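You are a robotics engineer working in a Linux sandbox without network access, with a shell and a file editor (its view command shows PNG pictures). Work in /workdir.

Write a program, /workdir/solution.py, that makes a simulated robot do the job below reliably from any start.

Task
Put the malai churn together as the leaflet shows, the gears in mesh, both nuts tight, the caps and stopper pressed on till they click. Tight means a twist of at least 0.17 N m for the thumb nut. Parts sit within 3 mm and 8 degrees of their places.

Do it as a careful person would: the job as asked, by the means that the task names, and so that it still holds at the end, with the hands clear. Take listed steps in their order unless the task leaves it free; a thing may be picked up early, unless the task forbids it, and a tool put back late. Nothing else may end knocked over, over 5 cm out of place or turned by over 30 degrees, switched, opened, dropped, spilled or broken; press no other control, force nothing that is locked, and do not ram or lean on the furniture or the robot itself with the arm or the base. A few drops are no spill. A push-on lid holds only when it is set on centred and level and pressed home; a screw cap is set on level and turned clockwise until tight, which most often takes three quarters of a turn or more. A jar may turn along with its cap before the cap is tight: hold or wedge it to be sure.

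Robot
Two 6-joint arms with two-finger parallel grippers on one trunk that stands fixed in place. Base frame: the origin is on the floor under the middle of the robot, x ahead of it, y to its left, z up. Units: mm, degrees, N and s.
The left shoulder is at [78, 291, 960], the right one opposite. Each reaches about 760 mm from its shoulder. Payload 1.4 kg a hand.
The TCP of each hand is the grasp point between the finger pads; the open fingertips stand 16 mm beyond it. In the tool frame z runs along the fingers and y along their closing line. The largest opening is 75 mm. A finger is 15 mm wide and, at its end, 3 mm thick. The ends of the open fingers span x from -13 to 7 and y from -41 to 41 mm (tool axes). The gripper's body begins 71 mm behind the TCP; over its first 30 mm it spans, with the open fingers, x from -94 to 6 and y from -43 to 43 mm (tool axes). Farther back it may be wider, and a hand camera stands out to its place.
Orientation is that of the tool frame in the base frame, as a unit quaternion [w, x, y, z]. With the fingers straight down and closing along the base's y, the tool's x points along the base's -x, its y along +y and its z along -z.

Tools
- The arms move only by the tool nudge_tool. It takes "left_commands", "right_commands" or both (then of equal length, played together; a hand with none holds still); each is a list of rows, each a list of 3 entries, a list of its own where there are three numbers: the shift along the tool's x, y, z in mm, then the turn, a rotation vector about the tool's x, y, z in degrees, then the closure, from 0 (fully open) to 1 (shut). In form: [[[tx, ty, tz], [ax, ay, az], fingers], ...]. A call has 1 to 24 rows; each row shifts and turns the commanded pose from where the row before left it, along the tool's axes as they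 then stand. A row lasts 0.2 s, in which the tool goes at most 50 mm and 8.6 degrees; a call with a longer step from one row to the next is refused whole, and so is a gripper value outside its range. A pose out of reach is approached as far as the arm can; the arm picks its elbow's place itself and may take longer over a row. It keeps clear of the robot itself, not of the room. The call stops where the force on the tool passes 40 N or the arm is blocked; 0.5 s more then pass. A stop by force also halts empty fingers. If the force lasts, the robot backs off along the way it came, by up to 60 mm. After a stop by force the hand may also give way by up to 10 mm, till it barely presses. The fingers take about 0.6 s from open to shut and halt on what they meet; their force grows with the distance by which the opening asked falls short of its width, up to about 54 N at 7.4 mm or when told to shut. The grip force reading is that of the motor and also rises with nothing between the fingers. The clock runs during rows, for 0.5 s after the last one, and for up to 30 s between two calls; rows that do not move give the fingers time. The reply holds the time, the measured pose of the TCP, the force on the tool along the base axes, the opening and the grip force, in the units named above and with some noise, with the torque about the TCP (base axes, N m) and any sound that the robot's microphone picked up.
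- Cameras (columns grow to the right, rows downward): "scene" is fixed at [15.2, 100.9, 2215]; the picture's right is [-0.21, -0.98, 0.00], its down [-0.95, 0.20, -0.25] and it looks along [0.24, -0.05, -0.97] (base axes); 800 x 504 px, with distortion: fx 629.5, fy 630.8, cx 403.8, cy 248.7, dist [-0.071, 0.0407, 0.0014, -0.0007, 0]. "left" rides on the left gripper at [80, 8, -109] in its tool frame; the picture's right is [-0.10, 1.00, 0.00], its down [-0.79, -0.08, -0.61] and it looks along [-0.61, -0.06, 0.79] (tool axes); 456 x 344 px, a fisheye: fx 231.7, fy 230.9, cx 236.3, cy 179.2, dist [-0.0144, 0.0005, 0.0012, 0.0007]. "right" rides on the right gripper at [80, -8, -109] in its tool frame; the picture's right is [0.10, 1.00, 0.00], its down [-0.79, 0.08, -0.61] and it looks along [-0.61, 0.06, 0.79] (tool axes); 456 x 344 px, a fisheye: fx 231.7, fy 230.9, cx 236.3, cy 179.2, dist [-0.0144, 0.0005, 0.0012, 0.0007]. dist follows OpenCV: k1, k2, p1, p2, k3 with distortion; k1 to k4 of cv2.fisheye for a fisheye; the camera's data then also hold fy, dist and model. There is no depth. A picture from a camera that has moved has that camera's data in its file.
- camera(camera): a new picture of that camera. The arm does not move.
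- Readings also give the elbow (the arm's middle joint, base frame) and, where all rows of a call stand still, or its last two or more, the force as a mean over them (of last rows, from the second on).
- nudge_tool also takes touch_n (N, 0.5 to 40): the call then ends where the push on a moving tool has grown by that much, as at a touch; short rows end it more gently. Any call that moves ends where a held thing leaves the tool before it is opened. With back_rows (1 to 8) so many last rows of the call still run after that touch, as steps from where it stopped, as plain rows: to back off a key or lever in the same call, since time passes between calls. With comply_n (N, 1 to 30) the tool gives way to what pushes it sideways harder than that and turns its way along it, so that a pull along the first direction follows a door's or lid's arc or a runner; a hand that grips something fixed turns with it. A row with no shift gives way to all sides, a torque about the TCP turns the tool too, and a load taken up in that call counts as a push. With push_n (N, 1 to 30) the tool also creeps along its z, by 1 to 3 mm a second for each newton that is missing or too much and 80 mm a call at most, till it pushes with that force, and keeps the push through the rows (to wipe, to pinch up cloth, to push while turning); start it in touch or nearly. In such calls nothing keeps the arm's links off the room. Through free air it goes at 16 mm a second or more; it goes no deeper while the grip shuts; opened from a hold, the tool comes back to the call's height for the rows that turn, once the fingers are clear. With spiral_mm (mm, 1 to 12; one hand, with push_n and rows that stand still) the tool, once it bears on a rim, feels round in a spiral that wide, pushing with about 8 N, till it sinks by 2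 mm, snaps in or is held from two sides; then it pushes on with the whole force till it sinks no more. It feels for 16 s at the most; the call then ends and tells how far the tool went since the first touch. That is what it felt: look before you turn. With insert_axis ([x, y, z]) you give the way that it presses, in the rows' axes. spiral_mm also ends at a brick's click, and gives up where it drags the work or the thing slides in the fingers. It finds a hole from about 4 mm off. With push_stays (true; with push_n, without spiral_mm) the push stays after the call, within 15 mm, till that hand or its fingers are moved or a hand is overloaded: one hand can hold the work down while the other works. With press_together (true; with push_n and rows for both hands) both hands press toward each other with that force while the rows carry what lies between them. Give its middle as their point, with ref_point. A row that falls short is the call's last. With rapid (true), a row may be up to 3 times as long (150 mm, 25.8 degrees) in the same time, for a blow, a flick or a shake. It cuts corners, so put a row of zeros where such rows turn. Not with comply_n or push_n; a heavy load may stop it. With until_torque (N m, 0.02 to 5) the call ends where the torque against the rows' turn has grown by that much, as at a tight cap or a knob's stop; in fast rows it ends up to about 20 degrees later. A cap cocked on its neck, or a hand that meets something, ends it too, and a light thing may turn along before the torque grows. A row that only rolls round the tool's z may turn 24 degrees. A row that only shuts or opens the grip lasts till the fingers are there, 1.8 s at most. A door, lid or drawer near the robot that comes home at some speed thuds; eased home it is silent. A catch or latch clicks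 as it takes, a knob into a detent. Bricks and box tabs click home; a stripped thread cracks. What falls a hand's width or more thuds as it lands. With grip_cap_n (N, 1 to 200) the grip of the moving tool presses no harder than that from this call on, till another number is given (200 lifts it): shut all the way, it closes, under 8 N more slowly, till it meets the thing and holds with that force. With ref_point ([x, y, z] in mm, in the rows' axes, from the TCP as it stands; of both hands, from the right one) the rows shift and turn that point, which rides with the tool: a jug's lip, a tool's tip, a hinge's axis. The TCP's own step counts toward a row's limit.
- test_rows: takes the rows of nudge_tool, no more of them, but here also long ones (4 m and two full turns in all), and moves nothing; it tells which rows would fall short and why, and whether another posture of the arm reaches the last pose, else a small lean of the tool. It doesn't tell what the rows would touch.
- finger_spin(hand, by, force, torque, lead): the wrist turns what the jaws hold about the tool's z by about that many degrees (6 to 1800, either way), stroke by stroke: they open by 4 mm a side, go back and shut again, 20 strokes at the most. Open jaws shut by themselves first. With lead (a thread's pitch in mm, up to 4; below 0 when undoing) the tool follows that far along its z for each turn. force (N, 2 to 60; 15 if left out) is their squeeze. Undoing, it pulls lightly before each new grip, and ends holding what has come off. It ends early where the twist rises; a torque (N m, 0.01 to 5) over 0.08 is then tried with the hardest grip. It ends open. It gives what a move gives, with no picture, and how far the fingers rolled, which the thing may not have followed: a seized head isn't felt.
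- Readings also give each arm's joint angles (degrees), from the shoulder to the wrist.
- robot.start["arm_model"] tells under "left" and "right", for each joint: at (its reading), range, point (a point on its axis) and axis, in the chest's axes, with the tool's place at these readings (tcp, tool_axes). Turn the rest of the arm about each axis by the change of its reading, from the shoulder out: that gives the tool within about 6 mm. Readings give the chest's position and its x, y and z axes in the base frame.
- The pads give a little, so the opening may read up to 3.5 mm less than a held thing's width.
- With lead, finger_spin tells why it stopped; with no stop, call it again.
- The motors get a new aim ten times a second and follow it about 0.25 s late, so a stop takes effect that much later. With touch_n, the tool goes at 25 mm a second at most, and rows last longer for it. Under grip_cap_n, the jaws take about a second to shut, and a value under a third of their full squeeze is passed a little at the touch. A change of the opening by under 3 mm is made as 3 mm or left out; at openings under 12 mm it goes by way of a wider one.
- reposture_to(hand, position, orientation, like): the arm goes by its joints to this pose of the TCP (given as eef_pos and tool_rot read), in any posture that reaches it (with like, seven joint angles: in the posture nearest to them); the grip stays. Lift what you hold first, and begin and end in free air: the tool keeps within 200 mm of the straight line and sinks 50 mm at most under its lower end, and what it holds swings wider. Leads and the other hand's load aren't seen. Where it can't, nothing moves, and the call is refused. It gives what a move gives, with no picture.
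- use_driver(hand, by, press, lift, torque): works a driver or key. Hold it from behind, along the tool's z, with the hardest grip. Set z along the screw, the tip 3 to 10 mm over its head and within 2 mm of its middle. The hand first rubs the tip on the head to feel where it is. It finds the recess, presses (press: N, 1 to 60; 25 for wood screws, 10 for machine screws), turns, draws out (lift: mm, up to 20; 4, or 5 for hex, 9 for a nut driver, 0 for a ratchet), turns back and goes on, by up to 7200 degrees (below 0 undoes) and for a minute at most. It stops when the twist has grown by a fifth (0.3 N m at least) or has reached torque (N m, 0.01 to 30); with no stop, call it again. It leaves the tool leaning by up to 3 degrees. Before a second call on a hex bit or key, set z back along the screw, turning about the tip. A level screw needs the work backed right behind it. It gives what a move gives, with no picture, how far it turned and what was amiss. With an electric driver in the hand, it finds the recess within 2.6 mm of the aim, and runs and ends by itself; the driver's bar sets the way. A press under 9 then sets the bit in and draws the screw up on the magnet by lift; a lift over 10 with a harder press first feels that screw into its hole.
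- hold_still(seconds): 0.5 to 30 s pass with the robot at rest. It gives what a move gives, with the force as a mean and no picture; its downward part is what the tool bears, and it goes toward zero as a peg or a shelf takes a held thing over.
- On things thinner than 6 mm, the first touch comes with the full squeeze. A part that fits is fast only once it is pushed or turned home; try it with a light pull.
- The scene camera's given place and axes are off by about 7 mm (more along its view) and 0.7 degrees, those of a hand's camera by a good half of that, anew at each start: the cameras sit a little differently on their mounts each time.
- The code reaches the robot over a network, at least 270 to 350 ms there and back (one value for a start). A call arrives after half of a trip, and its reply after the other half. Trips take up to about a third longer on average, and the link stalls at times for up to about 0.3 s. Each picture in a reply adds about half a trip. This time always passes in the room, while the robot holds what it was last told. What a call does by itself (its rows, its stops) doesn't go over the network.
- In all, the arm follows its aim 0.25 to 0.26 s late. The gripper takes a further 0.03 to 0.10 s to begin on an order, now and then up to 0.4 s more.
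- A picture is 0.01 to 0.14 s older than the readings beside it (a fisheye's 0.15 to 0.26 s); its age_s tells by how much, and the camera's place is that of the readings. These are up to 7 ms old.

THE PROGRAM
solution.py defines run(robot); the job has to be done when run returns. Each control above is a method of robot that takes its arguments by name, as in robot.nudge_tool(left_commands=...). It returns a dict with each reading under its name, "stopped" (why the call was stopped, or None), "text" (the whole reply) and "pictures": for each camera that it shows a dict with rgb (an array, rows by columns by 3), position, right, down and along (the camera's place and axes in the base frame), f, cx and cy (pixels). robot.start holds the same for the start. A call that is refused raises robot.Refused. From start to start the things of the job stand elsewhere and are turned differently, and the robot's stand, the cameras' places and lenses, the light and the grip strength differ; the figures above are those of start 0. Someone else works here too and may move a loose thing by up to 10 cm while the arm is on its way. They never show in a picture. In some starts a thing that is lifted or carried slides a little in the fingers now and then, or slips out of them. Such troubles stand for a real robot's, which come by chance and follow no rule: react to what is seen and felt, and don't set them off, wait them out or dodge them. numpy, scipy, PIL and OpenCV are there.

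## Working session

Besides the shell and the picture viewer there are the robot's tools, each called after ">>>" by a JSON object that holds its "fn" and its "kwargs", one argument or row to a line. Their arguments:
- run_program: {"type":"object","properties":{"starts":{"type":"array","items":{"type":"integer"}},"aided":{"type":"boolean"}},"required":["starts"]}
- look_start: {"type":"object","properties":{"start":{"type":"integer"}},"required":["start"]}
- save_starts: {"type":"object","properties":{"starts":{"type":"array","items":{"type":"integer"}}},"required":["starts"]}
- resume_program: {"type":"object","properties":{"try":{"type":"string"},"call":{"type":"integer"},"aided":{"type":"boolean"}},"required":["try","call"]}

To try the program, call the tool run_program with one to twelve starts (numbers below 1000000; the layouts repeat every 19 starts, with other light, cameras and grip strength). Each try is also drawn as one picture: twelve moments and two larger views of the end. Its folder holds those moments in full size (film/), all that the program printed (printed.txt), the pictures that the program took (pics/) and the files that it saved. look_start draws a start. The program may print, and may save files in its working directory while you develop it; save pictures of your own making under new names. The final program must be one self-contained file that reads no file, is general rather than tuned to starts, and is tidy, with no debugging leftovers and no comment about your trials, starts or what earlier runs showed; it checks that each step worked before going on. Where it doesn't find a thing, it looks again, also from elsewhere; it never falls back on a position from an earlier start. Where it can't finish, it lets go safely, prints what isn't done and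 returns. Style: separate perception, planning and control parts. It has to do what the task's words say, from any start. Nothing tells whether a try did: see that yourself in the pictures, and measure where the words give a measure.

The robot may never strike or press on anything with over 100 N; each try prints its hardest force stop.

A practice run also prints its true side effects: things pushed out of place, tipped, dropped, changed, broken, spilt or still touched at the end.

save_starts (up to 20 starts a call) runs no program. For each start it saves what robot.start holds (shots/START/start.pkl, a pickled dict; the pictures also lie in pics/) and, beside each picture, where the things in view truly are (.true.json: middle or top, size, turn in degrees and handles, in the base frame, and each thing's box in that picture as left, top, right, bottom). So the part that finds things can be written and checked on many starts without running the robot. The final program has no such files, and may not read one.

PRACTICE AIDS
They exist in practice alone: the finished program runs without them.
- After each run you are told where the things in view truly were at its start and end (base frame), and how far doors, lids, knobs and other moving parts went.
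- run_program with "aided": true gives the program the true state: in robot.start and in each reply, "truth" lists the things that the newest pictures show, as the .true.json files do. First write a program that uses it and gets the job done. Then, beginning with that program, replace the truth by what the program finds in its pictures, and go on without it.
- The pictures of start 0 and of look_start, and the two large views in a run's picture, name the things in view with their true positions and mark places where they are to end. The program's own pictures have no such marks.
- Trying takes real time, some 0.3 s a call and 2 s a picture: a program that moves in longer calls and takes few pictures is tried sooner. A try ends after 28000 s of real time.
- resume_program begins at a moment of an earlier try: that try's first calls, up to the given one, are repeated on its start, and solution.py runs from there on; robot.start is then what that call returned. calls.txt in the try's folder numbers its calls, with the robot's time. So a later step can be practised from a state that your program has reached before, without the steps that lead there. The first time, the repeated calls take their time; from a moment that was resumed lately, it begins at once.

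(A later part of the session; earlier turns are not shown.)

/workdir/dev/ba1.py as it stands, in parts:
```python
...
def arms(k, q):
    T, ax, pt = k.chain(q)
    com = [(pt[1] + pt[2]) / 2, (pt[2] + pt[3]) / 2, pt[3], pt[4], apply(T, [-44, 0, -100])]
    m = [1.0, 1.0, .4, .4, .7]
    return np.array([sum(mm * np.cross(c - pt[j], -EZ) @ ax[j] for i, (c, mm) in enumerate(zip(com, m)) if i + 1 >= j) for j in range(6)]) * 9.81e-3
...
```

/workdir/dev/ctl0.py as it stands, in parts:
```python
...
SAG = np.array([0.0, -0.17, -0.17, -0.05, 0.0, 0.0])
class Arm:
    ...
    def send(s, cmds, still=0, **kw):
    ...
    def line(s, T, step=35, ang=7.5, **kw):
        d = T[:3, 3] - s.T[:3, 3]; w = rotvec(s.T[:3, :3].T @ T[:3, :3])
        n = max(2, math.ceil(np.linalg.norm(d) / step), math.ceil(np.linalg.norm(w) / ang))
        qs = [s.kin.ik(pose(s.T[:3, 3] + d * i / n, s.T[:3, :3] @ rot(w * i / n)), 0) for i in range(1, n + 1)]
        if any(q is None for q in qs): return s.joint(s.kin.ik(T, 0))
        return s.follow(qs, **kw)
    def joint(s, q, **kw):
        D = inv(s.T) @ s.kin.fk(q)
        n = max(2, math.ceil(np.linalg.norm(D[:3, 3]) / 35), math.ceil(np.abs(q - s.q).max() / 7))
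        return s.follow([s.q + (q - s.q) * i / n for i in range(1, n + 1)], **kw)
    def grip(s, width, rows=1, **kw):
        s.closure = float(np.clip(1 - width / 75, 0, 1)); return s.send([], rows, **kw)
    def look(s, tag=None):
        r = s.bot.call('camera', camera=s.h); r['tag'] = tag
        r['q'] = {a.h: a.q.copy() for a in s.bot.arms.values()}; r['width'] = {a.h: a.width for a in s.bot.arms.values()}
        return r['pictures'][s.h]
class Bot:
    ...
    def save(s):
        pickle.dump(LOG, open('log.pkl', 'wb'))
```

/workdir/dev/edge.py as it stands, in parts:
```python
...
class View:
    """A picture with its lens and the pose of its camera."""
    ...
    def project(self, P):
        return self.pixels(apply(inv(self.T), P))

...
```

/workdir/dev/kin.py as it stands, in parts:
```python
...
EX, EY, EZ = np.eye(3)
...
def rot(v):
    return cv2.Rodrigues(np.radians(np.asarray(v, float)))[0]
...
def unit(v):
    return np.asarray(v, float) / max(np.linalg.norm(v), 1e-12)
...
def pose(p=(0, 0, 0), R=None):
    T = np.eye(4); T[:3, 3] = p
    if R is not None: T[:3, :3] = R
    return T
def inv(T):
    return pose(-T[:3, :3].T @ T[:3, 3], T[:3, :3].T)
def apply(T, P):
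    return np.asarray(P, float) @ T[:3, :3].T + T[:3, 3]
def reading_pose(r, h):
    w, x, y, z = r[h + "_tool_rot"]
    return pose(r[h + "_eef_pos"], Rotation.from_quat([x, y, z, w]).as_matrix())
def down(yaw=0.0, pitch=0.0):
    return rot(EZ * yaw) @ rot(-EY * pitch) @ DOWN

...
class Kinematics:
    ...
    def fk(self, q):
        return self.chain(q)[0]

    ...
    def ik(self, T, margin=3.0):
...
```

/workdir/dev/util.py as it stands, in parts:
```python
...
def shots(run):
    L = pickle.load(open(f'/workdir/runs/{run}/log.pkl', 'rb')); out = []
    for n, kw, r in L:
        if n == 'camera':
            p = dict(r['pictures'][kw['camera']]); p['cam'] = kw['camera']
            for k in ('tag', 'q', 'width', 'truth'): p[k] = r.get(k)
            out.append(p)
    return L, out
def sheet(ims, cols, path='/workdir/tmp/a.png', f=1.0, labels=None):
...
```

View /workdir/tmp/a.png

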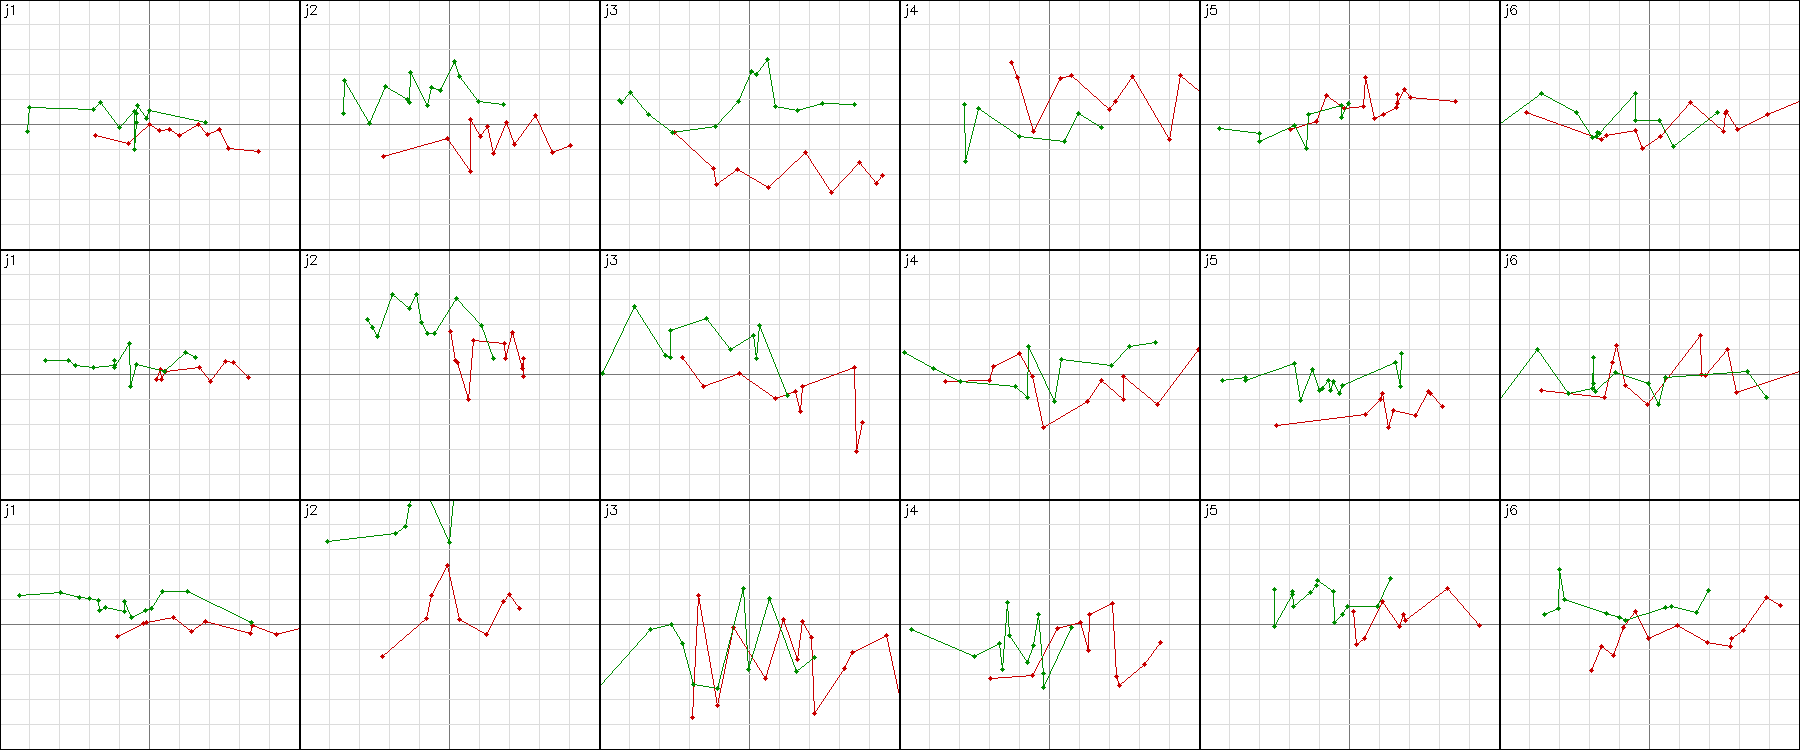

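```bash
cd /workdir; cat > dev/a5.py <<'E'
import sys; sys.path.insert(0,'dev')
from util import *
for run in ('007_start4',):
    L,S=shots(run); st=L[0][2]; k=Kinematics(st['arm_model']['right'],np.array([0,0,960.]))
    for j in (1,2,5):
        I=[i for i,s in enumerate(S) if s['tag']==('sweep',j)]
        Q=np.array([S[i]['q']['right'] for i in I]); print(j); print((Q-Q[0]).T)
    # still arm
    print(np.array([r['left_joint angles'] for n,kw,r in L if 'left_joint angles' in r])[60:160:8].T)
    R=[(kw,r) for n,kw,r in L if n=='nudge_tool']
    print(R[-30][1]['text'])
    print(np.array([r['right_wrist_torque'] for kw,r in R[-32:-6]]).T)
    print(np.array([r['right_ft_force'] for kw,r in R[-32:-6]]).T)
E
python3 dev/a5.py
```

```text
1
[[ 0.   -0.01 -0.11 -0.09 -0.09 -0.07 -0.14 -0.12 -0.12 -0.12 -0.14 -0.19 -0.19 -0.12 -0.08 -0.12 -0.18 -0.18 -0.21 -0.1  -0.08 -0.12]
 [ 0.    0.02 -0.    0.01 -0.05 -0.04 -0.09 -0.11 -0.16 -0.14 -0.67 -0.68 -0.69 -0.67 -0.67 -0.63 -0.59 -0.59 -0.57 -0.24  0.09  0.  ]
 [ 0.   -0.02 -0.   -0.02  0.01 -0.02 -0.02  0.01  0.03 -0.06  0.   -0.02 -0.02 -0.07 -0.07 -0.12 -0.17 -0.14 -0.12 -0.16 -0.15 -0.1 ]
 [ 0.    0.05 -0.   -0.01 -0.04  0.02 -0.02 -0.07 -0.1  -0.01 -0.12 -0.1  -0.12 -0.08 -0.09 -0.04  0.03 -0.03 -0.03  0.01  0.03 -0.01]
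 [ 0.    0.   -0.09 -0.1   0.01 -0.   -0.09 -0.1  -0.09 -0.09 -0.07 -0.12 -0.12 -0.01 -0.02 -0.12 -0.12 -0.12 -0.11  0.02 -0.01  0.01]
 [ 0.   -0.   -0.04 -0.03 -0.03 -0.02 -0.01 -0.   -0.   -0.   -0.01 -0.03 -0.03 -0.    0.01 -0.   -0.02 -0.02 -0.03 -0.03  0.01 -0.  ]]
2
[[ 0.   -0.08 -0.05 -0.08  0.02  0.04  0.04  0.03  0.01 -0.01  0.03 -0.03 -0.09 -0.09 -0.14  0.   -0.03 -0.12  0.03 -0.01 -0.09 -0.04]
 [ 0.   -0.01 -0.01  0.01  0.01  0.03  0.05  0.05  0.05  0.04  0.11  0.04  0.05  0.02  0.02  0.05  0.03  0.02  0.02 -0.01 -0.01  0.09]
 [ 0.    0.05  0.04  0.01 -0.01 -0.09 -0.62 -0.71 -1.15 -1.6  -1.72 -1.9  -1.9  -1.85 -1.83 -1.53 -1.23 -0.77 -0.46  0.19  0.28 -0.23]
 [ 0.   -0.04 -0.04 -0.01 -0.01 -0.02 -0.04 -0.04 -0.08 -0.   -0.07 -0.05 -0.05 -0.07 -0.07 -0.05 -0.08 -0.07 -0.06 -0.07 -0.07  0.02]
 [ 0.   -0.1  -0.11 -0.1  -0.01 -0.01 -0.    0.01 -0.01  0.02  0.   -0.01  0.01  0.01 -0.11  0.   -0.02 -0.1   0.    0.   -0.11 -0.01]
 [ 0.   -0.02 -0.01 -0.02  0.01  0.02  0.02  0.01  0.   -0.05 -0.03  0.03  0.01  0.01 -0.    0.   -0.   -0.03  0.01 -0.   -0.03 -0.01]]
5
[[ 0.   -0.    0.02  0.02  0.08  0.04  0.01  0.06  0.09  0.09  0.1   0.11  0.04  0.01  0.04  0.04  0.05  0.03  0.03  0.07  0.08 -0.01]
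 [ 0.    0.   -0.01 -0.02 -0.02 -0.01  0.01 -0.04 -0.03 -0.01 -0.02 -0.02  0.    0.01  0.03  0.03  0.03  0.02  0.02  0.02  0.02  0.02]
 [ 0.   -0.01  0.01 -0.   -0.01 -0.01 -0.08 -0.06 -0.1  -0.15 -0.17 -0.18 -0.2  -0.21 -0.26 -0.27 -0.27 -0.26 -0.27 -0.26 -0.26 -0.27]
 [ 0.   -0.01 -0.06 -0.06 -0.06 -0.07  0.03 -0.03  0.05  0.08  0.08  0.05  0.02  0.01  0.04  0.04  0.04  0.02  0.02  0.02  0.03  0.02]
 [ 0.    0.01  0.    0.01  0.06  0.05  0.01 -0.01  0.02 -0.   -0.02  0.01  0.02  0.02  0.    0.02  0.01  0.01  0.01 -0.01 -0.01 -0.02]
 [ 0.    0.06 -0.03 -0.03 -0.06 -0.07 -0.25 -0.43 -0.64 -1.27 -1.33 -1.33 -1.29 -1.26 -1.25 -1.18 -1.18 -0.93 -0.66 -0.43 -0.11 -0.21]]
[[-6.1 -6.1 -6.2 -6.2 -6.2 -6.2 -6.2 -6.2 -6.2 -6.2 -6.2 -6.2 -6.2]
 [31.5 31.6 31.6 31.6 31.7 31.7 31.7 31.8 31.8 31.8 31.8 31.8 31.8]
 [ 0.   0.   0.   0.   0.   0.   0.   0.   0.   0.   0.   0.   0. ]
 [82.4 82.4 82.3 82.3 82.3 82.3 82.3 82.3 82.3 82.3 82.3 82.3 82.3]
 [65.2 65.2 65.1 65.1 65.1 65.  65.  65.  65.  65.  64.9 64.9 64.9]
 [90.5 90.5 90.5 90.6 90.6 90.6 90.6 90.7 90.7 90.7 90.7 90.7 90.8]
 [ 0.3  0.3  0.3  0.4  0.4  0.4  0.4  0.5  0.5  0.5  0.5  0.5  0.5]]
clock: 265.3
left_eef_pos: [424.9, 341.2, 898.1]
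left_tool_rot: [0.008, -0.059, 0.998, 0.007]
left_ft_force: [0.1, -0.3, 0.5]
left_mean force: [-0.25, -0.05, 0.47]
left_wrist_torque: [-0.02, 0.02, -0.03]
left_width: 75.1
left_finger_force: 0.0
left_joint angles: [-6.2, 31.8, 0.0, 82.3, 65.0, 90.7, 0.5]
left_elbow: [218.0, 316.9, 1184.1]
right_eef_pos: [423.2, -239.2, 849.6]
right_tool_rot: [-0.001, -0.086, 0.996, -0.003]
right_ft_force: [-2.6, -0.8, -0.9]
right_mean force: [-2.44, -0.39, -0.57]
right_wrist_torque: [-0.01, -0.06, -0.02]
right_width: 75.1
right_finger_force: 0.1
right_joint angles: [9.7, 35.9, 0.0, 87.3, 56.9, 90.3, -0.2]
right_elbow: [231.9, -270.9, 1173.9]
right joints allow a turn about the tool's z of: [120.0, -120.0]
chest position: [0.1, -0.1, 959.8]
chest axes: [[1.0, 0.0, 0.0], [0.0, 1.0, 0.0], [0.0, 0.0, 1.0]]
[[ 0.08  0.11 -0.01 -0.01  0.04  0.02  0.02  0.01  0.03  0.04  0.02  0.    0.    0.   -0.01 -0.01 -0.02 -0.02  0.02 -0.02  0.   -0.02 -0.03 -0.03  0.    0.03]
 [ 0.02  0.03 -0.06  0.05 -0.02  0.03  0.06  0.05  0.03  0.03 -0.03 -0.01 -0.02 -0.05 -0.02 -0.04 -0.02  0.02 -0.02 -0.01  0.04 -0.03 -0.01  0.   -0.01  0.03]
 [ 0.01  0.02 -0.02  0.02  0.05  0.06  0.02  0.03  0.04 -0.05 -0.06 -0.08 -0.04 -0.09 -0.07 -0.07 -0.05  0.03  0.03  0.04  0.02  0.09  0.08  0.08  0.11 -0.04]]
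[[-1.1  0.4 -2.6 -2.  -0.4 -1.   0.  -0.7  0.2  0.3 -3.4  0.  -2.4 -3.8 -3.5 -3.2 -2.2 -1.9 -2.7 -0.7 -0.8 -1.4 -0.1 -0.9 -0.2 -2. ]
 [-0.4 -0.8 -0.8 -0.8  0.2 -0.9  0.  -0.1 -0.1  0.4  0.   0.6 -0.5 -1.2 -0.4 -1.5  0.3  0.2 -0.8 -0.6 -0.8  0.2 -1.3 -0.5 -0.7  0.7]
 [-0.4 -0.3 -0.9 -0.6 -0.3  0.2  0.3  0.  -0.2 -0.5 -1.2 -0.1 -0.5 -1.4 -1.3  0.2  0.2 -0.5  0.2  0.2  0.1  0.7 -0.3 -0.1  0.6 -0.5]]
```

```bash
cd /workdir; cat > dev/a5.py <<'E'
import sys; sys.path.insert(0,'dev')
from util import *
np.set_printoptions(precision=1)
for run in ('007_start4','007_start12'):
    L,S=shots(run); st=L[0][2]; k=Kinematics(st['arm_model']['right'],np.array([0,0,960.]))
    R=[(kw,r) for n,kw,r in L if n=='nudge_tool' and 'right_commands' in kw]
    for a,b in ((-24,-2),(-70,-48)):
        print(np.array([r['left_mean force'] for kw,r in R[a:b]]).T)
        print(np.array([r['right_mean force'] for kw,r in R[a:b]]).T)
        P=np.array([r['right_eef_pos'] for kw,r in R[a:b]]); print((P-P[0]).T); print()
E
python3 dev/a5.py
```

```text
Traceback (most recent call last):
  File "/workdir/dev/a5.py", line 8, in <module>
    print(np.array([r['left_mean force'] for kw,r in R[a:b]]).T)
                    ~^^^^^^^^^^^^^^^^^^^
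KeyError: 'left_mean force'
```

```bash
cd /workdir; sed -i "s/r\['left_mean force'\]/r['left_ft_force']/; s/r\['right_mean force'\]/r['right_ft_force']/" dev/a5.py; python3 dev/a5.py
```

```text
[[ 0.1 -0.6 -0.3 -0.7 -0.1 -0.8 -0.5 -0.6 -0.1 -0.1 -0.6  0.6 -0.7  0.  -1.2 -0.2  0.5 -0.1  0.2  0.8 -0.6  0.1]
 [-0.4  0.3  0.2  1.1 -0.3  0.1  0.7  0.3  0.6  0.1 -1.2  0.3  0.  -0.8 -0.2 -0.1 -0.5  0.1 -0.3  0.6  0.4  0.3]
 [ 0.2 -0.1  0.4 -0.5  0.2  0.7 -0.7  0.1 -0.9 -0.3  0.2 -0.5  0.7  0.8 -0.1  0.6 -0.3 -0.9  0.8  0.1  0.3  0. ]]
[[-2.  -0.4 -1.   0.  -0.7  0.2  0.3 -3.4  0.  -2.4 -3.8 -3.5 -3.2 -2.2 -1.9 -2.7 -0.7 -0.8 -1.4 -0.1 -0.9 -0.2]
 [-0.8  0.2 -0.9  0.  -0.1 -0.1  0.4  0.   0.6 -0.5 -1.2 -0.4 -1.5  0.3  0.2 -0.8 -0.6 -0.8  0.2 -1.3 -0.5 -0.7]
 [-0.6 -0.3  0.2  0.3  0.  -0.2 -0.5 -1.2 -0.1 -0.5 -1.4 -1.3  0.2  0.2 -0.5  0.2  0.2  0.1  0.7 -0.3 -0.1  0.6]]
[[ 0.   0.   0.1  0.2  0.3  0.3  0.4  0.3  0.5  0.4  0.6  0.7  0.9  1.2  1.3  1.3  1.4  1.4  1.4  1.4  1.3  1.2]
 [ 0.   0.6  0.6  0.7  0.7  0.9  0.7  0.5  0.8  0.7  0.3  0.4  0.4  0.  -0.2  0.1  0.1  0.2  0.3  0.5  1.   1.3]
 [ 0.  -0.2 -0.2 -0.2 -0.1 -0.1 -0.1  0.   0.3  0.4  0.5  0.6  0.6  0.5  0.5  0.5  0.6  0.6  0.6  0.6  0.6  0.6]]

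[[-1.2 -0.9 -0.7 -0.3 -0.7  0.6 -1.3 -1.1 -0.7 -0.5 -0.5 -0.5 -0.7 -0.5 -0.1 -0.7 -0.2 -1.7 -0.3 -0.2  0.3 -0.6]
 [ 0.4 -0.1 -0.3 -0.3 -0.5 -0.4  0.2 -0.3  0.1  0.8 -0.6  0.2 -0.5 -0.1  0.4 -0.4 -0.4  0.4 -0.6 -0.7 -0.1 -0.1]
 [ 1.3  0.7  0.3  0.3 -0.1  0.   0.6 -0.1  0.1  0.4 -0.1 -0.4  0.1  0.4  0.1 -0.5  0.2  0.5 -0.1 -0.3  0.2 -0.2]]
[[-0.1 -1.7 -1.5  1.  -1.5 -1.2  0.8 -3.   0.1 -2.2  0.1 -2.3 -0.2 -1.  -0.9 -1.5 -2.6  0.  -0.4 -3.6  0.7 -2.3]
 [-0.5 -0.2 -0.1  0.5 -0.1  0.2  0.3 -0.9  0.1 -0.3 -0.7  0.  -0.1 -0.3  0.7 -0.7  0.  -0.7 -0.5  0.  -0.3 -0.5]
 [-0.8  0.1 -1.4  0.1 -0.2 -0.4 -0.6 -0.4  0.2  0.6  0.6  0.1  0.2 -1.2  0.8 -0.8  0.  -0.7 -0.5 -1.6 -0.4 -1.3]]
[[ 0.  -3.2 -2.8 -2.3 -2.2 -2.  -1.7 -1.5 -0.6  0.   3.   3.2  3.4  3.4  3.5  3.4  3.2  3.3  2.8 -0.2 -0.1 -1.9]
 [ 0.  -0.5 -1.2 -0.7 -0.8 -0.4 -0.3 -0.4 -0.7 -0.8 -0.1  0.  -0.1  0.2  0.1  0.   0.1 -0.1  0.4  0.1  0.1 -1.1]
 [ 0.   0.7  0.8  0.8  0.8  0.8  0.7  0.7  0.4  0.4  0.1  0.1  0.1  0.2  0.2  0.3  0.3  0.4  0.5  0.6  0.6  1.3]]

[[ 0.1 -0.1 -0.7  0.8  0.4 -0.6 -0.3 -0.9  0.2 -0.5 -0.1  0.  -0.7  0.9 -0.4 -0.3 -0.1 -0.2  0.8  0.1  0.7 -0.1]
 [ 0.   0.3  0.  -1.1 -0.5  0.   0.5  0.  -0.8 -0.2  0.5 -0.1  0.5 -0.7  0.  -0.9 -0.4  0.7 -1.2 -0.6 -0.2 -0.4]
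 [ 0.8  0.2  0.4 -0.4  0.6 -0.2  0.5  0.7 -0.2  0.  -0.5  0.1  0.2  0.3  0.3  0.3  0.5  0.3 -0.1 -0.1  0.4 -0.2]]
[[-0.9 -0.5 -0.4 -0.8  1.1 -1.7 -2.9  1.4 -2.5 -1.6 -0.8 -1.  -1.7 -1.9 -1.4 -1.  -1.6 -1.8 -0.5 -0.6 -0.3 -0.1]
 [-0.1 -0.6 -0.2 -0.4  0.2  0.7  0.1 -0.1  0.1  0.1 -0.2  0.8  0.7 -0.8 -0.8  0.1 -1.  -1.3 -0.2  0.2 -1.1 -0.5]
 [-1.  -0.8 -0.3 -0.9 -0.8 -1.5 -0.2 -1.3 -1.4 -1.  -0.7 -0.5 -0.8 -1.1 -0.5 -1.8 -0.2 -1.  -1.1 -0.4 -0.9 -1.6]]
[[ 0.   0.   0.1  0.3  0.4  0.1  0.3  0.8  0.5  0.6  0.7  0.7  0.8  0.9  1.   1.1  1.2  1.6  1.7  1.8  1.9  1.7]
 [ 0.   1.   1.   1.4  1.2  1.2  1.2  1.4  0.7  0.8  0.2 -0.3 -0.3 -0.1 -0.2  0.1  0.1  0.2  0.4  0.6  0.7  1.1]
 [ 0.   0.   0.1  0.2  0.4  0.4  0.4  0.5  0.6  0.7  0.8  0.9  0.9  1.   1.   1.1  1.2  1.1  1.2  1.2  1.3  1.4]]

[[-0.7 -0.6 -0.1 -0.6 -1.  -0.6 -0.7 -0.1 -0.8 -0.6 -0.5 -0.7 -1.3 -0.5 -0.4 -0.9 -0.2  0.8 -0.1 -0.2  0.6  0.5]
 [-0.3 -0.1 -0.2 -0.1 -0.1  1.6 -0.5 -0.4 -0.2  0.2  0.2 -0.1  0.4 -0.5 -1.1  0.2 -0.1  0.  -0.7 -0.1  0.3 -0.3]
 [ 0.  -0.1  0.2  0.  -0.1  0.  -0.2  0.1  0.3 -0.7  1.1  0.3  0.3  0.2  0.7 -0.7  0.7  0.   0.3  0.5  0.2  0.3]]
[[-2.1 -2.4 -0.6 -0.9 -3.5 -0.2  0.  -1.6  0.5 -1.7 -1.4 -1.7  0.  -1.5 -1.9  0.1 -0.6 -1.3 -0.3 -0.3  1.9  2. ]
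 [-0.2 -1.  -0.7 -0.5 -0.7 -0.4  0.1 -0.7  0.1 -0.5 -0.3  0.7  0.3 -0.1 -0.7 -0.1  0.7  0.   0.3 -0.1 -0.1  0.4]
 [-0.8 -2.1 -0.5 -1.1 -1.8 -0.4 -0.8  0.2 -0.8 -1.2  0.  -0.7 -0.5 -0.1 -0.3 -0.4 -0.5 -0.7 -0.8 -0.7 -0.8  0.4]]
[[ 0.  -5.3 -5.1 -4.5 -4.4 -3.8 -3.3 -3.1 -1.  -0.8  0.9  2.4  2.5  2.4  2.3  2.3  1.9  1.8  1.8  0.5 -0.6 -2.3]
 [ 0.   0.3  0.4 -0.2  0.  -0.3  0.1 -0.1 -0.6 -0.7 -0.3 -0.4 -0.2  0.1 -0.2 -0.2 -0.2 -0.3 -0.2 -0.5 -0.2  0. ]
 [ 0.   1.3  1.3  1.2  1.1  1.3  1.3  1.6  1.1  1.1  0.6  0.6  0.7  0.7  0.8  0.9  1.   1.   1.1  1.5  1.8  2.2]]
```

```bash
cd /workdir; cat > dev/p5.py <<'E'
def run(robot):
    b = Bot(robot); rng = np.random.default_rng(1); out = []
    try:
        a = b.arms['right']; q0 = a.kin.ik(pose([400, -240, 880], down(0, 0))); a.joint(q0)
        a.send([a.q + SAG], 3); a.send([a.q + SAG], 3)
        Z = [[0, 0, 0], [0, 0, 0], 0]
        for mode, row in (('zero', np.zeros(6)), ('roll.01', np.r_[0, 0, 0, 0, 0, .01]), ('roll.3', np.r_[0, 0, 0, 0, 0, .3]), ('z.3', np.r_[0, 0, .3, 0, 0, 0]), ('z2', np.r_[0, 0, 2, 0, 0, 0]), ('y1', np.r_[0, 1, 0, 0, 0, 0]), ('hold', None)):
            for i in range(12):
                if row is None: r = robot.hold_still(seconds=1.5)
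                else:
                    v = row * (-1) ** i
                    r = robot.nudge_tool(right_commands=[[v[:3].tolist(), v[3:].tolist(), 0]] + [Z] * 8)
                out.append((mode, r))
    finally:
        pickle.dump(out, open('out.pkl', 'wb'))
E
cat dev/kin.py dev/ctl0.py dev/p5.py > solution.py
```

```text
(no output)
```

>>> {"fn": "run_program", "kwargs": {
  "starts": [4],
  "aided": true
}}

```text
start 4: the program ran to its end; ended at 223 s after 87 calls; force stops 0; side effects: none; picture: runs/009_start4/film.png
truly, at the start (base frame, mm): churn pot middle [396.0, 43.0, 792.0], turned -43.0 degrees; churn spindle middle [337.0, 266.0, 810.0], turned -90.0 degrees; churn paddle middle [262.0, 431.0, 751.0], turned 116.0 degrees; churn paddle middle [347.0, 431.0, 759.0], turned 88.0 degrees; paddle spacer middle [422.0, 455.0, 754.0], turned 98.0 degrees; churn lid middle [494.0, 337.0, 769.0], turned -90.0 degrees; brass bush middle [405.0, -334.0, 757.0], turned 164.0 degrees; small gear middle [410.0, -198.0, 759.0], turned 94.0 degrees; thrust ring middle [474.0, -279.0, 752.0], turned 29.0 degrees; crank gear middle [549.0, -227.0, 771.0], turned -113.0 degrees; axle cap middle [263.0, -317.0, 747.0], turned -82.0 degrees; spindle cap middle [382.0, -257.0, 757.0], turned -89.0 degrees; filler stopper middle [322.0, -334.0, 758.0], turned -152.0 degrees; thumb nut middle [313.0, -215.0, 757.0], turned 119.0 degrees; thumb nut middle [419.0, -291.0, 757.0], turned -160.0 degrees; gear board middle [422.0, -244.0, 745.0], turned -89.0 degrees
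truly, at the end (base frame, mm): churn pot middle [396.0, 43.0, 792.0], turned -43.0 degrees; churn spindle middle [337.0, 266.0, 810.0], turned -90.0 degrees; churn paddle middle [262.0, 431.0, 751.0], turned 116.0 degrees; churn paddle middle [347.0, 431.0, 759.0], turned 88.0 degrees; paddle spacer middle [422.0, 455.0, 754.0], turned 98.0 degrees; churn lid middle [494.0, 337.0, 769.0], turned -90.0 degrees; brass bush middle [405.0, -334.0, 757.0], turned 164.0 degrees; small gear middle [410.0, -198.0, 759.0], turned 94.0 degrees; thrust ring middle [474.0, -279.0, 752.0], turned 29.0 degrees; crank gear middle [549.0, -227.0, 771.0], turned -113.0 degrees; axle cap middle [263.0, -317.0, 747.0], turned -82.0 degrees; spindle cap middle [382.0, -257.0, 757.0], turned -89.0 degrees; filler stopper middle [322.0, -334.0, 758.0], turned -152.0 degrees; thumb nut middle [313.0, -215.0, 757.0], turned 119.0 degrees; thumb nut middle [419.0, -291.0, 757.0], turned -160.0 degrees; gear board middle [422.0, -244.0, 745.0], turned -89.0 degrees
```

```bash
cd /workdir; cat > dev/a5.py <<'E'
import sys; sys.path.insert(0,'dev')
from util import *
np.set_printoptions(precision=1)
O=pickle.load(open('runs/009_start4/out.pkl','rb'))
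for i in range(0,len(O),12):
    R=[r for m,r in O[i:i+12]]; print(O[i][0])
    F=np.array([r['right_mean force'] for r in R]).T; P=np.array([r['right_eef_pos'] for r in R]); P=(P-O[0][1]['right_eef_pos']).T
    for a,b in zip(F,P): print(a,b)
E
python3 dev/a5.py
```

```text
zero
[-0.5 -0.4 -0.3 -0.4 -0.3 -0.4 -0.4 -0.3 -0.3 -0.3 -0.3 -0.2] [0.  0.  0.1 0.1 0.2 0.3 0.3 0.4 0.5 0.5 0.6 0.6]
[-0.2 -0.1 -0.2 -0.1 -0.2 -0.  -0.2 -0.3 -0.1 -0.2  0.  -0.1] [ 0.   0.   0.   0.  -0.2 -0.2 -0.2 -0.2 -0.1 -0.1  0.   0. ]
[-0.3 -0.2 -0.  -0.3 -0.3 -0.4 -0.2 -0.3 -0.3 -0.  -0.1 -0.2] [0.  0.  0.1 0.1 0.2 0.2 0.3 0.3 0.3 0.4 0.5 0.5]
roll.01
[-0.1 -0.2  0.3  0.2  0.4  0.3  0.3  0.3  0.1  0.3  0.3  0.5] [0.7 0.7 0.7 0.7 0.7 0.7 0.7 0.7 0.8 0.8 0.8 0.8]
[-0.3  0.   0.1  0.1 -0.1  0.1  0.   0.1  0.1 -0.2 -0.1 -0. ] [0.  0.  0.  0.  0.  0.1 0.1 0.1 0.1 0.1 0.1 0.1]
[-0.3  0.   0.  -0.2 -0.1 -0.2 -0.3 -0.1 -0.1 -0.1 -0.  -0.1] [0.6 0.6 0.6 0.7 0.7 0.7 0.7 0.7 0.8 0.8 0.8 0.8]
roll.3
[0.2 0.1 0.2 0.3 0.3 0.3 0.3 0.5 1.4 1.3 0.  0.2] [0.8 0.9 0.9 0.9 0.9 0.9 0.9 0.9 1.  0.9 0.9 0.9]
[-0.2 -0.1  0.2 -0.   0.1  0.2  0.2  0.   0.1 -0.1 -0.1  0. ] [ 0.1  0.1  0.1  0.1  0.1  0.1  0.1  0.1 -0.3 -0.1  0.   0. ]
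[-0.4 -0.  -0.1 -0.1  0.  -0.1 -0.1 -0.2 -0.   0.  -0.  -0.1] [0.9 0.9 0.9 0.9 0.9 1.  1.  1.  1.  1.  1.  1. ]
z.3
[ 0.1  0.   0.3  0.1  1.6  0.2 -0.4 -0.  -0.  -0.1 -0.2  1.1] [0.9 1.  1.  1.  1.  0.9 1.  1.  1.  1.  1.  0.9]
[-0.2 -0.  -0.1  0.1  0.3 -0.   0.1  0.1  0.  -0.1  0.1 -0.1] [ 0.   0.   0.   0.  -0.4 -0.2 -0.3 -0.3 -0.3 -0.3 -0.3 -0.1]
[ 0.3 -0.1  0.1 -0.   0.2  0.  -0.1  0.   0.  -0.1  0.2  0.5] [1. 1. 1. 1. 1. 1. 1. 1. 1. 1. 1. 1.]
z2
[ 0.4  0.1  0.2 -0.6  0.3 -0.6  0.2 -0.3  0.5 -0.3  0.4 -0.3] [0.9 0.9 0.9 0.9 1.  1.  1.  1.  1.1 1.  1.  1. ]
[-0.  -0.1  0.  -0.1 -0.  -0.  -0.1 -0.1  0.4 -0.   0.  -0. ] [-0.1 -0.1 -0.1 -0.1 -0.1 -0.2 -0.1 -0.2 -0.4 -0.3 -0.3 -0.2]
[ 0.3 -0.1  0.3 -0.2  0.1 -0.2  0.3 -0.   0.3 -0.2  0.7  0.1] [0.9 0.9 0.9 1.  0.9 1.  0.9 0.9 0.9 0.9 0.8 0.8]
y1
[-0.9 -0.7 -0.5  0.5  0.5  1.4  0.6  1.3  0.5  1.2  0.6 -0.5] [0.9 1.  1.1 1.1 1.1 1.1 1.  1.  0.9 0.9 0.8 0.9]
[-0.3 -0.1 -0.3 -0.1  0.1  0.2 -0.1  0.1  0.1 -0.  -0.1 -0.2] [ 0.3  0.1  0.1  0.1  0.1 -0.4  0.3 -0.3  0.3  0.2  0.5  0.2]
[-0.5 -0.2 -0.3 -0.1 -0.1  0.3 -0.2 -0.1 -0.1  0.4 -0.1 -0.3] [0.9 1.  1.  1.  1.  1.  1.  1.  1.  1.  0.9 1. ]
hold
[-0.6 -0.6 -0.6 -0.4 -0.5 -0.6 -0.5 -0.5 -0.3 -0.4 -0.1  0.6] [1.  1.  1.1 1.1 1.1 1.2 1.2 1.3 1.3 1.3 1.5 1.4]
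[-0.2 -0.2 -0.2  0.1 -0.2 -0.  -0.2 -0.2 -0.2 -0.1 -0.  -0.1] [0.2 0.2 0.2 0.2 0.2 0.2 0.3 0.3 0.3 0.3 0.3 0.3]
[-0.4 -0.3 -0.4 -0.2 -0.3 -0.3 -0.3 -0.3 -0.2 -0.3 -0.1  0.2] [1.  1.1 1.1 1.1 1.2 1.2 1.2 1.3 1.3 1.3 1.3 1.3]
```

```bash
cd /workdir
cat > dev/a4.py <<'E'
import sys; sys.path.insert(0,'dev')
from util import *
L,S=shots('007_start4'); W=[s for s in S if isinstance(s['tag'],tuple) and s['tag'][0]=='width']
print([(s['cam'][0],s['tag'][1],s['width'][s['cam']]) for s in W])
g=lambda im:(255*(im/255.)**.5).astype(np.uint8)
sheet([g(W[i]['rgb'][100:,70:410]) for i in (0,3,6,10,13,16)],3,f=1.8)
E
python3 dev/a4.py
```

```text
[('l', 75, 75.1), ('l', 60, 59.8), ('l', 45, 44.9), ('l', 30, 29.9), ('l', 20, 20.1), ('l', 10, 9.9), ('l', 0, 0.0), ('l', 20, 20.1), ('l', 45, 44.9), ('l', 75, 75.1), ('r', 75, 75.1), ('r', 60, 59.8), ('r', 45, 44.9), ('r', 30, 29.9), ('r', 20, 20.1), ('r', 10, 9.9), ('r', 0, 0.0), ('r', 20, 20.1), ('r', 45, 44.9), ('r', 75, 75.1)]
```

View /workdir/tmp/a.png

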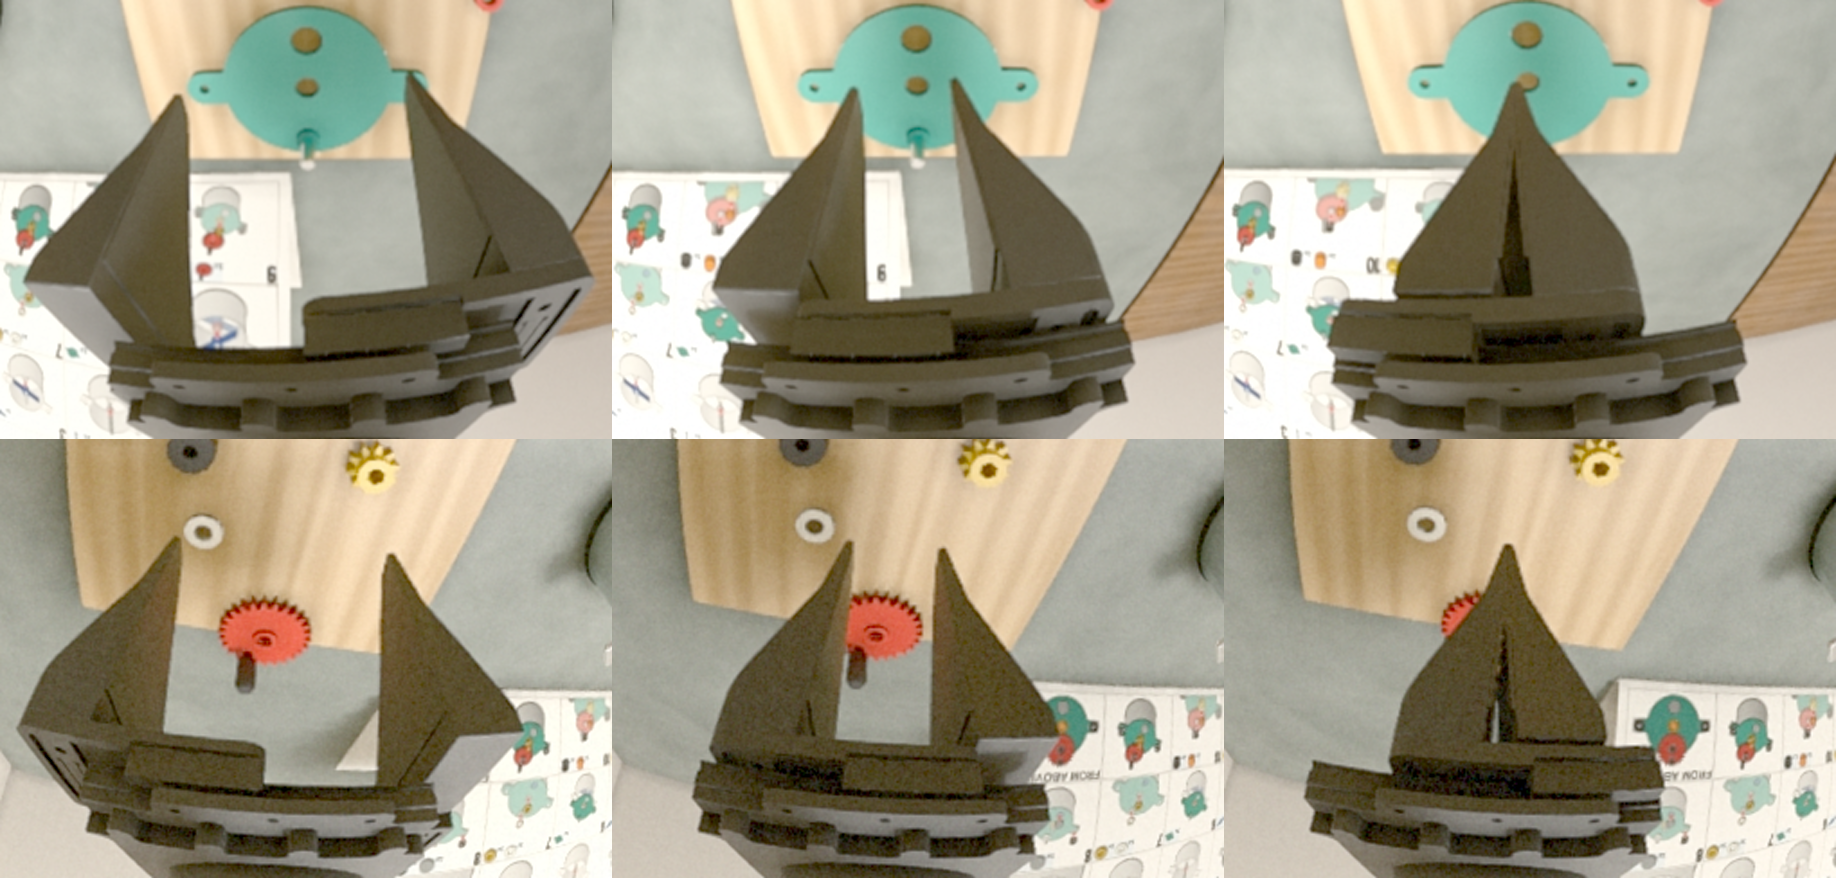

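```bash
cd /workdir; cat > dev/p6.py <<'E'
SP = np.array([[-3, 20, 0, 25], [-3, -20, 0, 25], [-15, 30, -40, 32], [-15, -30, -40, 32], [-44, 0, -95, 65], [-44, 0, -150, 55], [75, 0, -115, 35], [30, 0, -110, 35], [-44, 0, -200, 50]])
def gap(A, B):
    return (np.linalg.norm(apply(A, SP[:, :3])[:, None] - apply(B, SP[:, :3]), axis=2) - SP[:, 3] - SP[:, 3, None]).min()
def run(robot):
    b = Bot(robot); rng = np.random.default_rng(2)
    try:
        L, R = b.arms['left'], b.arms['right']
        for a in (L, R): a.joint(np.array([0, 10, 85, 80, 90, 0.]))
        for a in (L, R):
            for w in (75, 50, 25, 0, 40): a.grip(w, 3); a.look(('width', w))
        L.grip(0, 3)
        X = np.array([330, -50, 985.]); R.line(pose(X, down(40, 10)))
        pic = robot.start['pictures']['left']; C = inv(reading_pose(robot.start, 'left')) @ View(pic).T
        qR = R.q.copy()
        def views(d0, d1, n, tag):
            got = 0
            for k in range(20000):
                u = rot(EZ * rng.uniform(-35, 35)) @ rot(EX * rng.uniform(-10, 30)) @ EY
                ray = C[:3, :3] @ unit([rng.uniform(-.3, .3), rng.uniform(-.5, -.3), 1])
                ax = np.cross(ray, -u); Rr = rot(-u * rng.uniform(0, 360)) @ rot(unit(ax) * np.degrees(np.arccos(ray @ -u)))
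                T = pose(R.T[:3, 3] + [0, 0, 20] + u * rng.uniform(d0, d1) - Rr @ C[:3, 3], Rr); q = L.kin.ik(T)
                if q is None or (apply(T, SP[:, :3])[:, 2] - SP[:, 3]).min() < 890 or q[5] > 30: continue
                if min(gap(L.kin.fk(L.q + (q - L.q) * t), R.T) for t in np.linspace(.1, 1, 10)) < 12: continue
                L.joint(q); L.look(tag); got += 1
                if got == n: break
        views(220, 260, 1, 'far')
        for j6 in (-110, -65, -20, 25, 70, 110):
            q = qR.copy(); q[5] = j6; T = R.kin.fk(q); T[:3, 3] = X; R.joint(R.kin.ik(T, 0))
            views(125, 150, 2, 'near'); views(220, 260, 1, 'far')
    finally:
        b.save()
E
cat dev/kin.py dev/edge.py dev/ctl0.py dev/p6.py > solution.py
```

```text
(no output)
```

>>> {"fn": "run_program", "kwargs": {
  "starts": [4],
  "aided": true
}}

```text
start 4: the program ran to its end; ended at 154 s after 51 calls; force stops 0; side effects: none; picture: runs/010_start4/film.png
truly, at the start (base frame, mm): churn pot middle [396.0, 43.0, 792.0], turned -43.0 degrees; churn spindle middle [337.0, 266.0, 810.0], turned -90.0 degrees; churn paddle middle [262.0, 431.0, 751.0], turned 116.0 degrees; churn paddle middle [347.0, 431.0, 759.0], turned 88.0 degrees; paddle spacer middle [422.0, 455.0, 754.0], turned 98.0 degrees; churn lid middle [494.0, 337.0, 769.0], turned -90.0 degrees; brass bush middle [405.0, -334.0, 757.0], turned 164.0 degrees; small gear middle [410.0, -198.0, 759.0], turned 94.0 degrees; thrust ring middle [474.0, -279.0, 752.0], turned 29.0 degrees; crank gear middle [549.0, -227.0, 771.0], turned -113.0 degrees; axle cap middle [263.0, -317.0, 747.0], turned -82.0 degrees; spindle cap middle [382.0, -257.0, 757.0], turned -89.0 degrees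; filler stopper middle [322.0, -334.0, 758.0], turned -152.0 degrees; thumb nut middle [313.0, -215.0, 757.0], turned 119.0 degrees; thumb nut middle [419.0, -291.0, 757.0], turned -160.0 degrees; gear board middle [422.0, -244.0, 745.0], turned -89.0 degrees
truly, at the end (base frame, mm): churn pot middle [396.0, 43.0, 792.0], turned -43.0 degrees; churn spindle middle [337.0, 266.0, 810.0], turned -90.0 degrees; churn paddle middle [262.0, 431.0, 751.0], turned 116.0 degrees; churn lid middle [494.0, 337.0, 769.0], turned -90.0 degrees; brass bush middle [405.0, -334.0, 757.0], turned 164.0 degrees; small gear middle [410.0, -198.0, 759.0], turned 94.0 degrees; thrust ring middle [474.0, -279.0, 752.0], turned 29.0 degrees; crank gear middle [549.0, -227.0, 771.0], turned -113.0 degrees; axle cap middle [263.0, -317.0, 747.0], turned -82.0 degrees; spindle cap middle [382.0, -257.0, 757.0], turned -89.0 degrees; filler stopper middle [322.0, -334.0, 758.0], turned -152.0 degrees; thumb nut middle [313.0, -215.0, 757.0], turned 119.0 degrees; thumb nut middle [419.0, -291.0, 757.0], turned -160.0 degrees; gear board middle [422.0, -244.0, 745.0], turned -89.0 degrees; paddle board middle [426.0, 337.0, 754.0], turned -90.0 degrees; churn leaflet middle [690.0, 115.0, 873.0], turned -88.0 degrees
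```

```bash
cd /workdir; cat > dev/a4.py <<'E'
import sys; sys.path.insert(0,'dev')
from util import *
L,S=shots('010_start4'); W=[s for s in S if s['tag'] in ('near','far')]
print(len(W),[s['tag'] for s in W])
g=lambda im:(255*(im/255.)**.6).astype(np.uint8)
sheet([g(w['rgb'][:220]) for w in W],4,f=1,labels=range(len(W)))
E
python3 dev/a4.py
```

```text
9 ['far', 'near', 'near', 'far', 'far', 'far', 'far', 'far', 'far']
```

View /workdir/tmp/a.png

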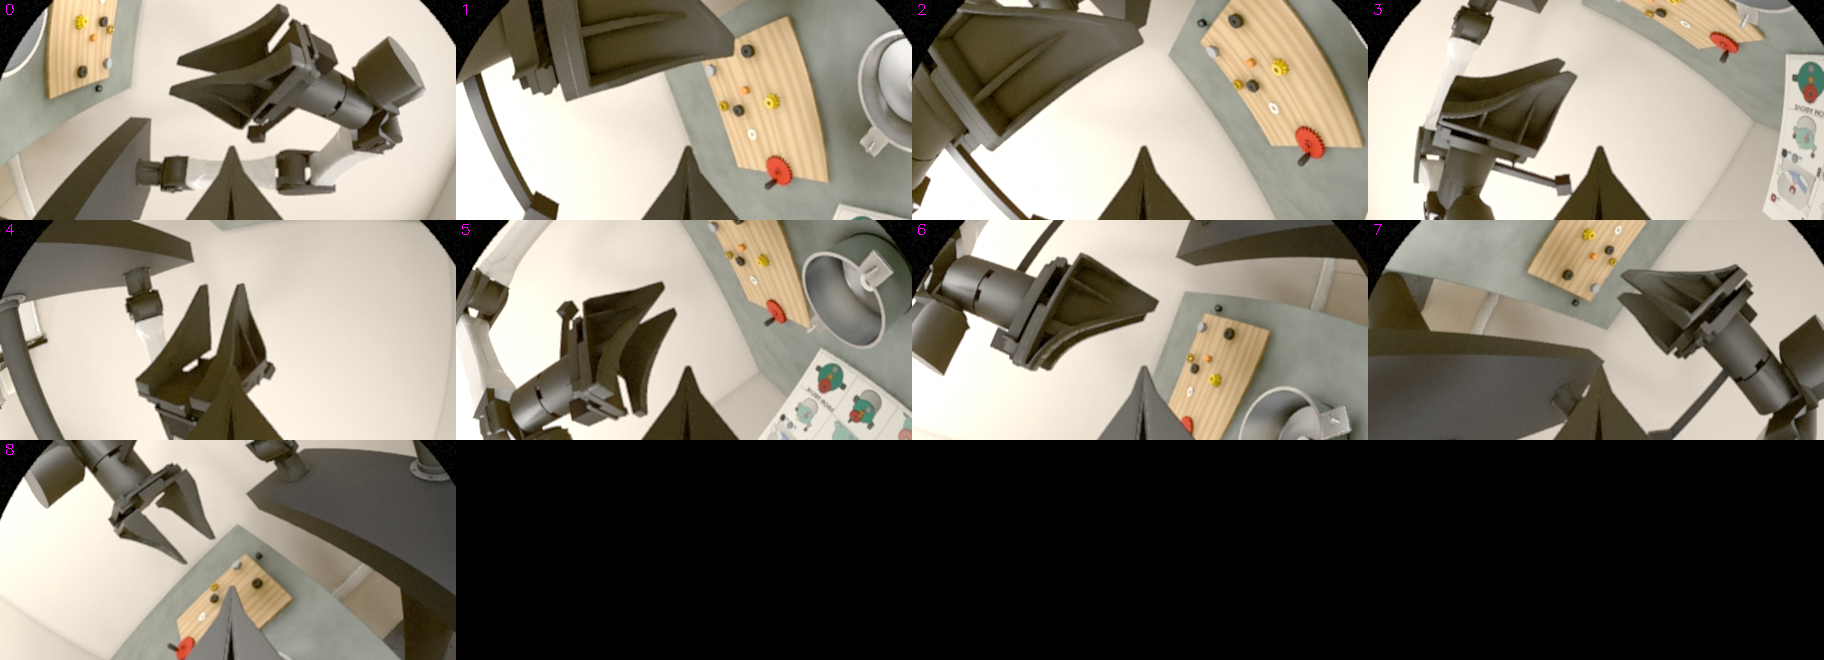

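```bash
cd /workdir; cat > dev/a4.py <<'E'
import sys; sys.path.insert(0,'dev')
from util import *
L,S=shots('010_start4'); W=[s for s in S if s['tag'] in ('near','far')]
K=Kinematics(L[0][2]['arm_model']['right'],np.array([0,0,960.]))
g=lambda im:(255*(im/255.)**.6).astype(np.uint8)
ims=[]
for i,pl in ((2,'y'),(6,'y'),(8,'x')):
    s=W[i]; v=View(s); T=K.fk(s['q']['right']); e=apply(inv(T),v.T[:3,3]); print(e)
    z,x=np.mgrid[-220:40:.4,-130:110:.4]
    P=np.stack([x,np.full_like(x,np.sign(e[1])*22),z],-1) if pl=='y' else np.stack([np.full_like(x,-10),x,z],-1)
    uv=v.project(apply(T,P)).astype(np.float32); im=g(cv2.remap(v.rgb,uv,None,cv2.INTER_CUBIC))
    im[::50,:]=im[::50,:]//2+[127,0,0]; im[:,25::50]=im[:,25::50]//2+[127,0,0]; im[550]=[0,0,255]; im[:,325]=[0,0,255]
    ims.append(im)
sheet(ims,3)
E
python3 dev/a4.py
```

```text
[ -21.25 -143.77  -10.91]
[-73.82 223.69 -27.88]
[240.31  88.26 -65.46]
```

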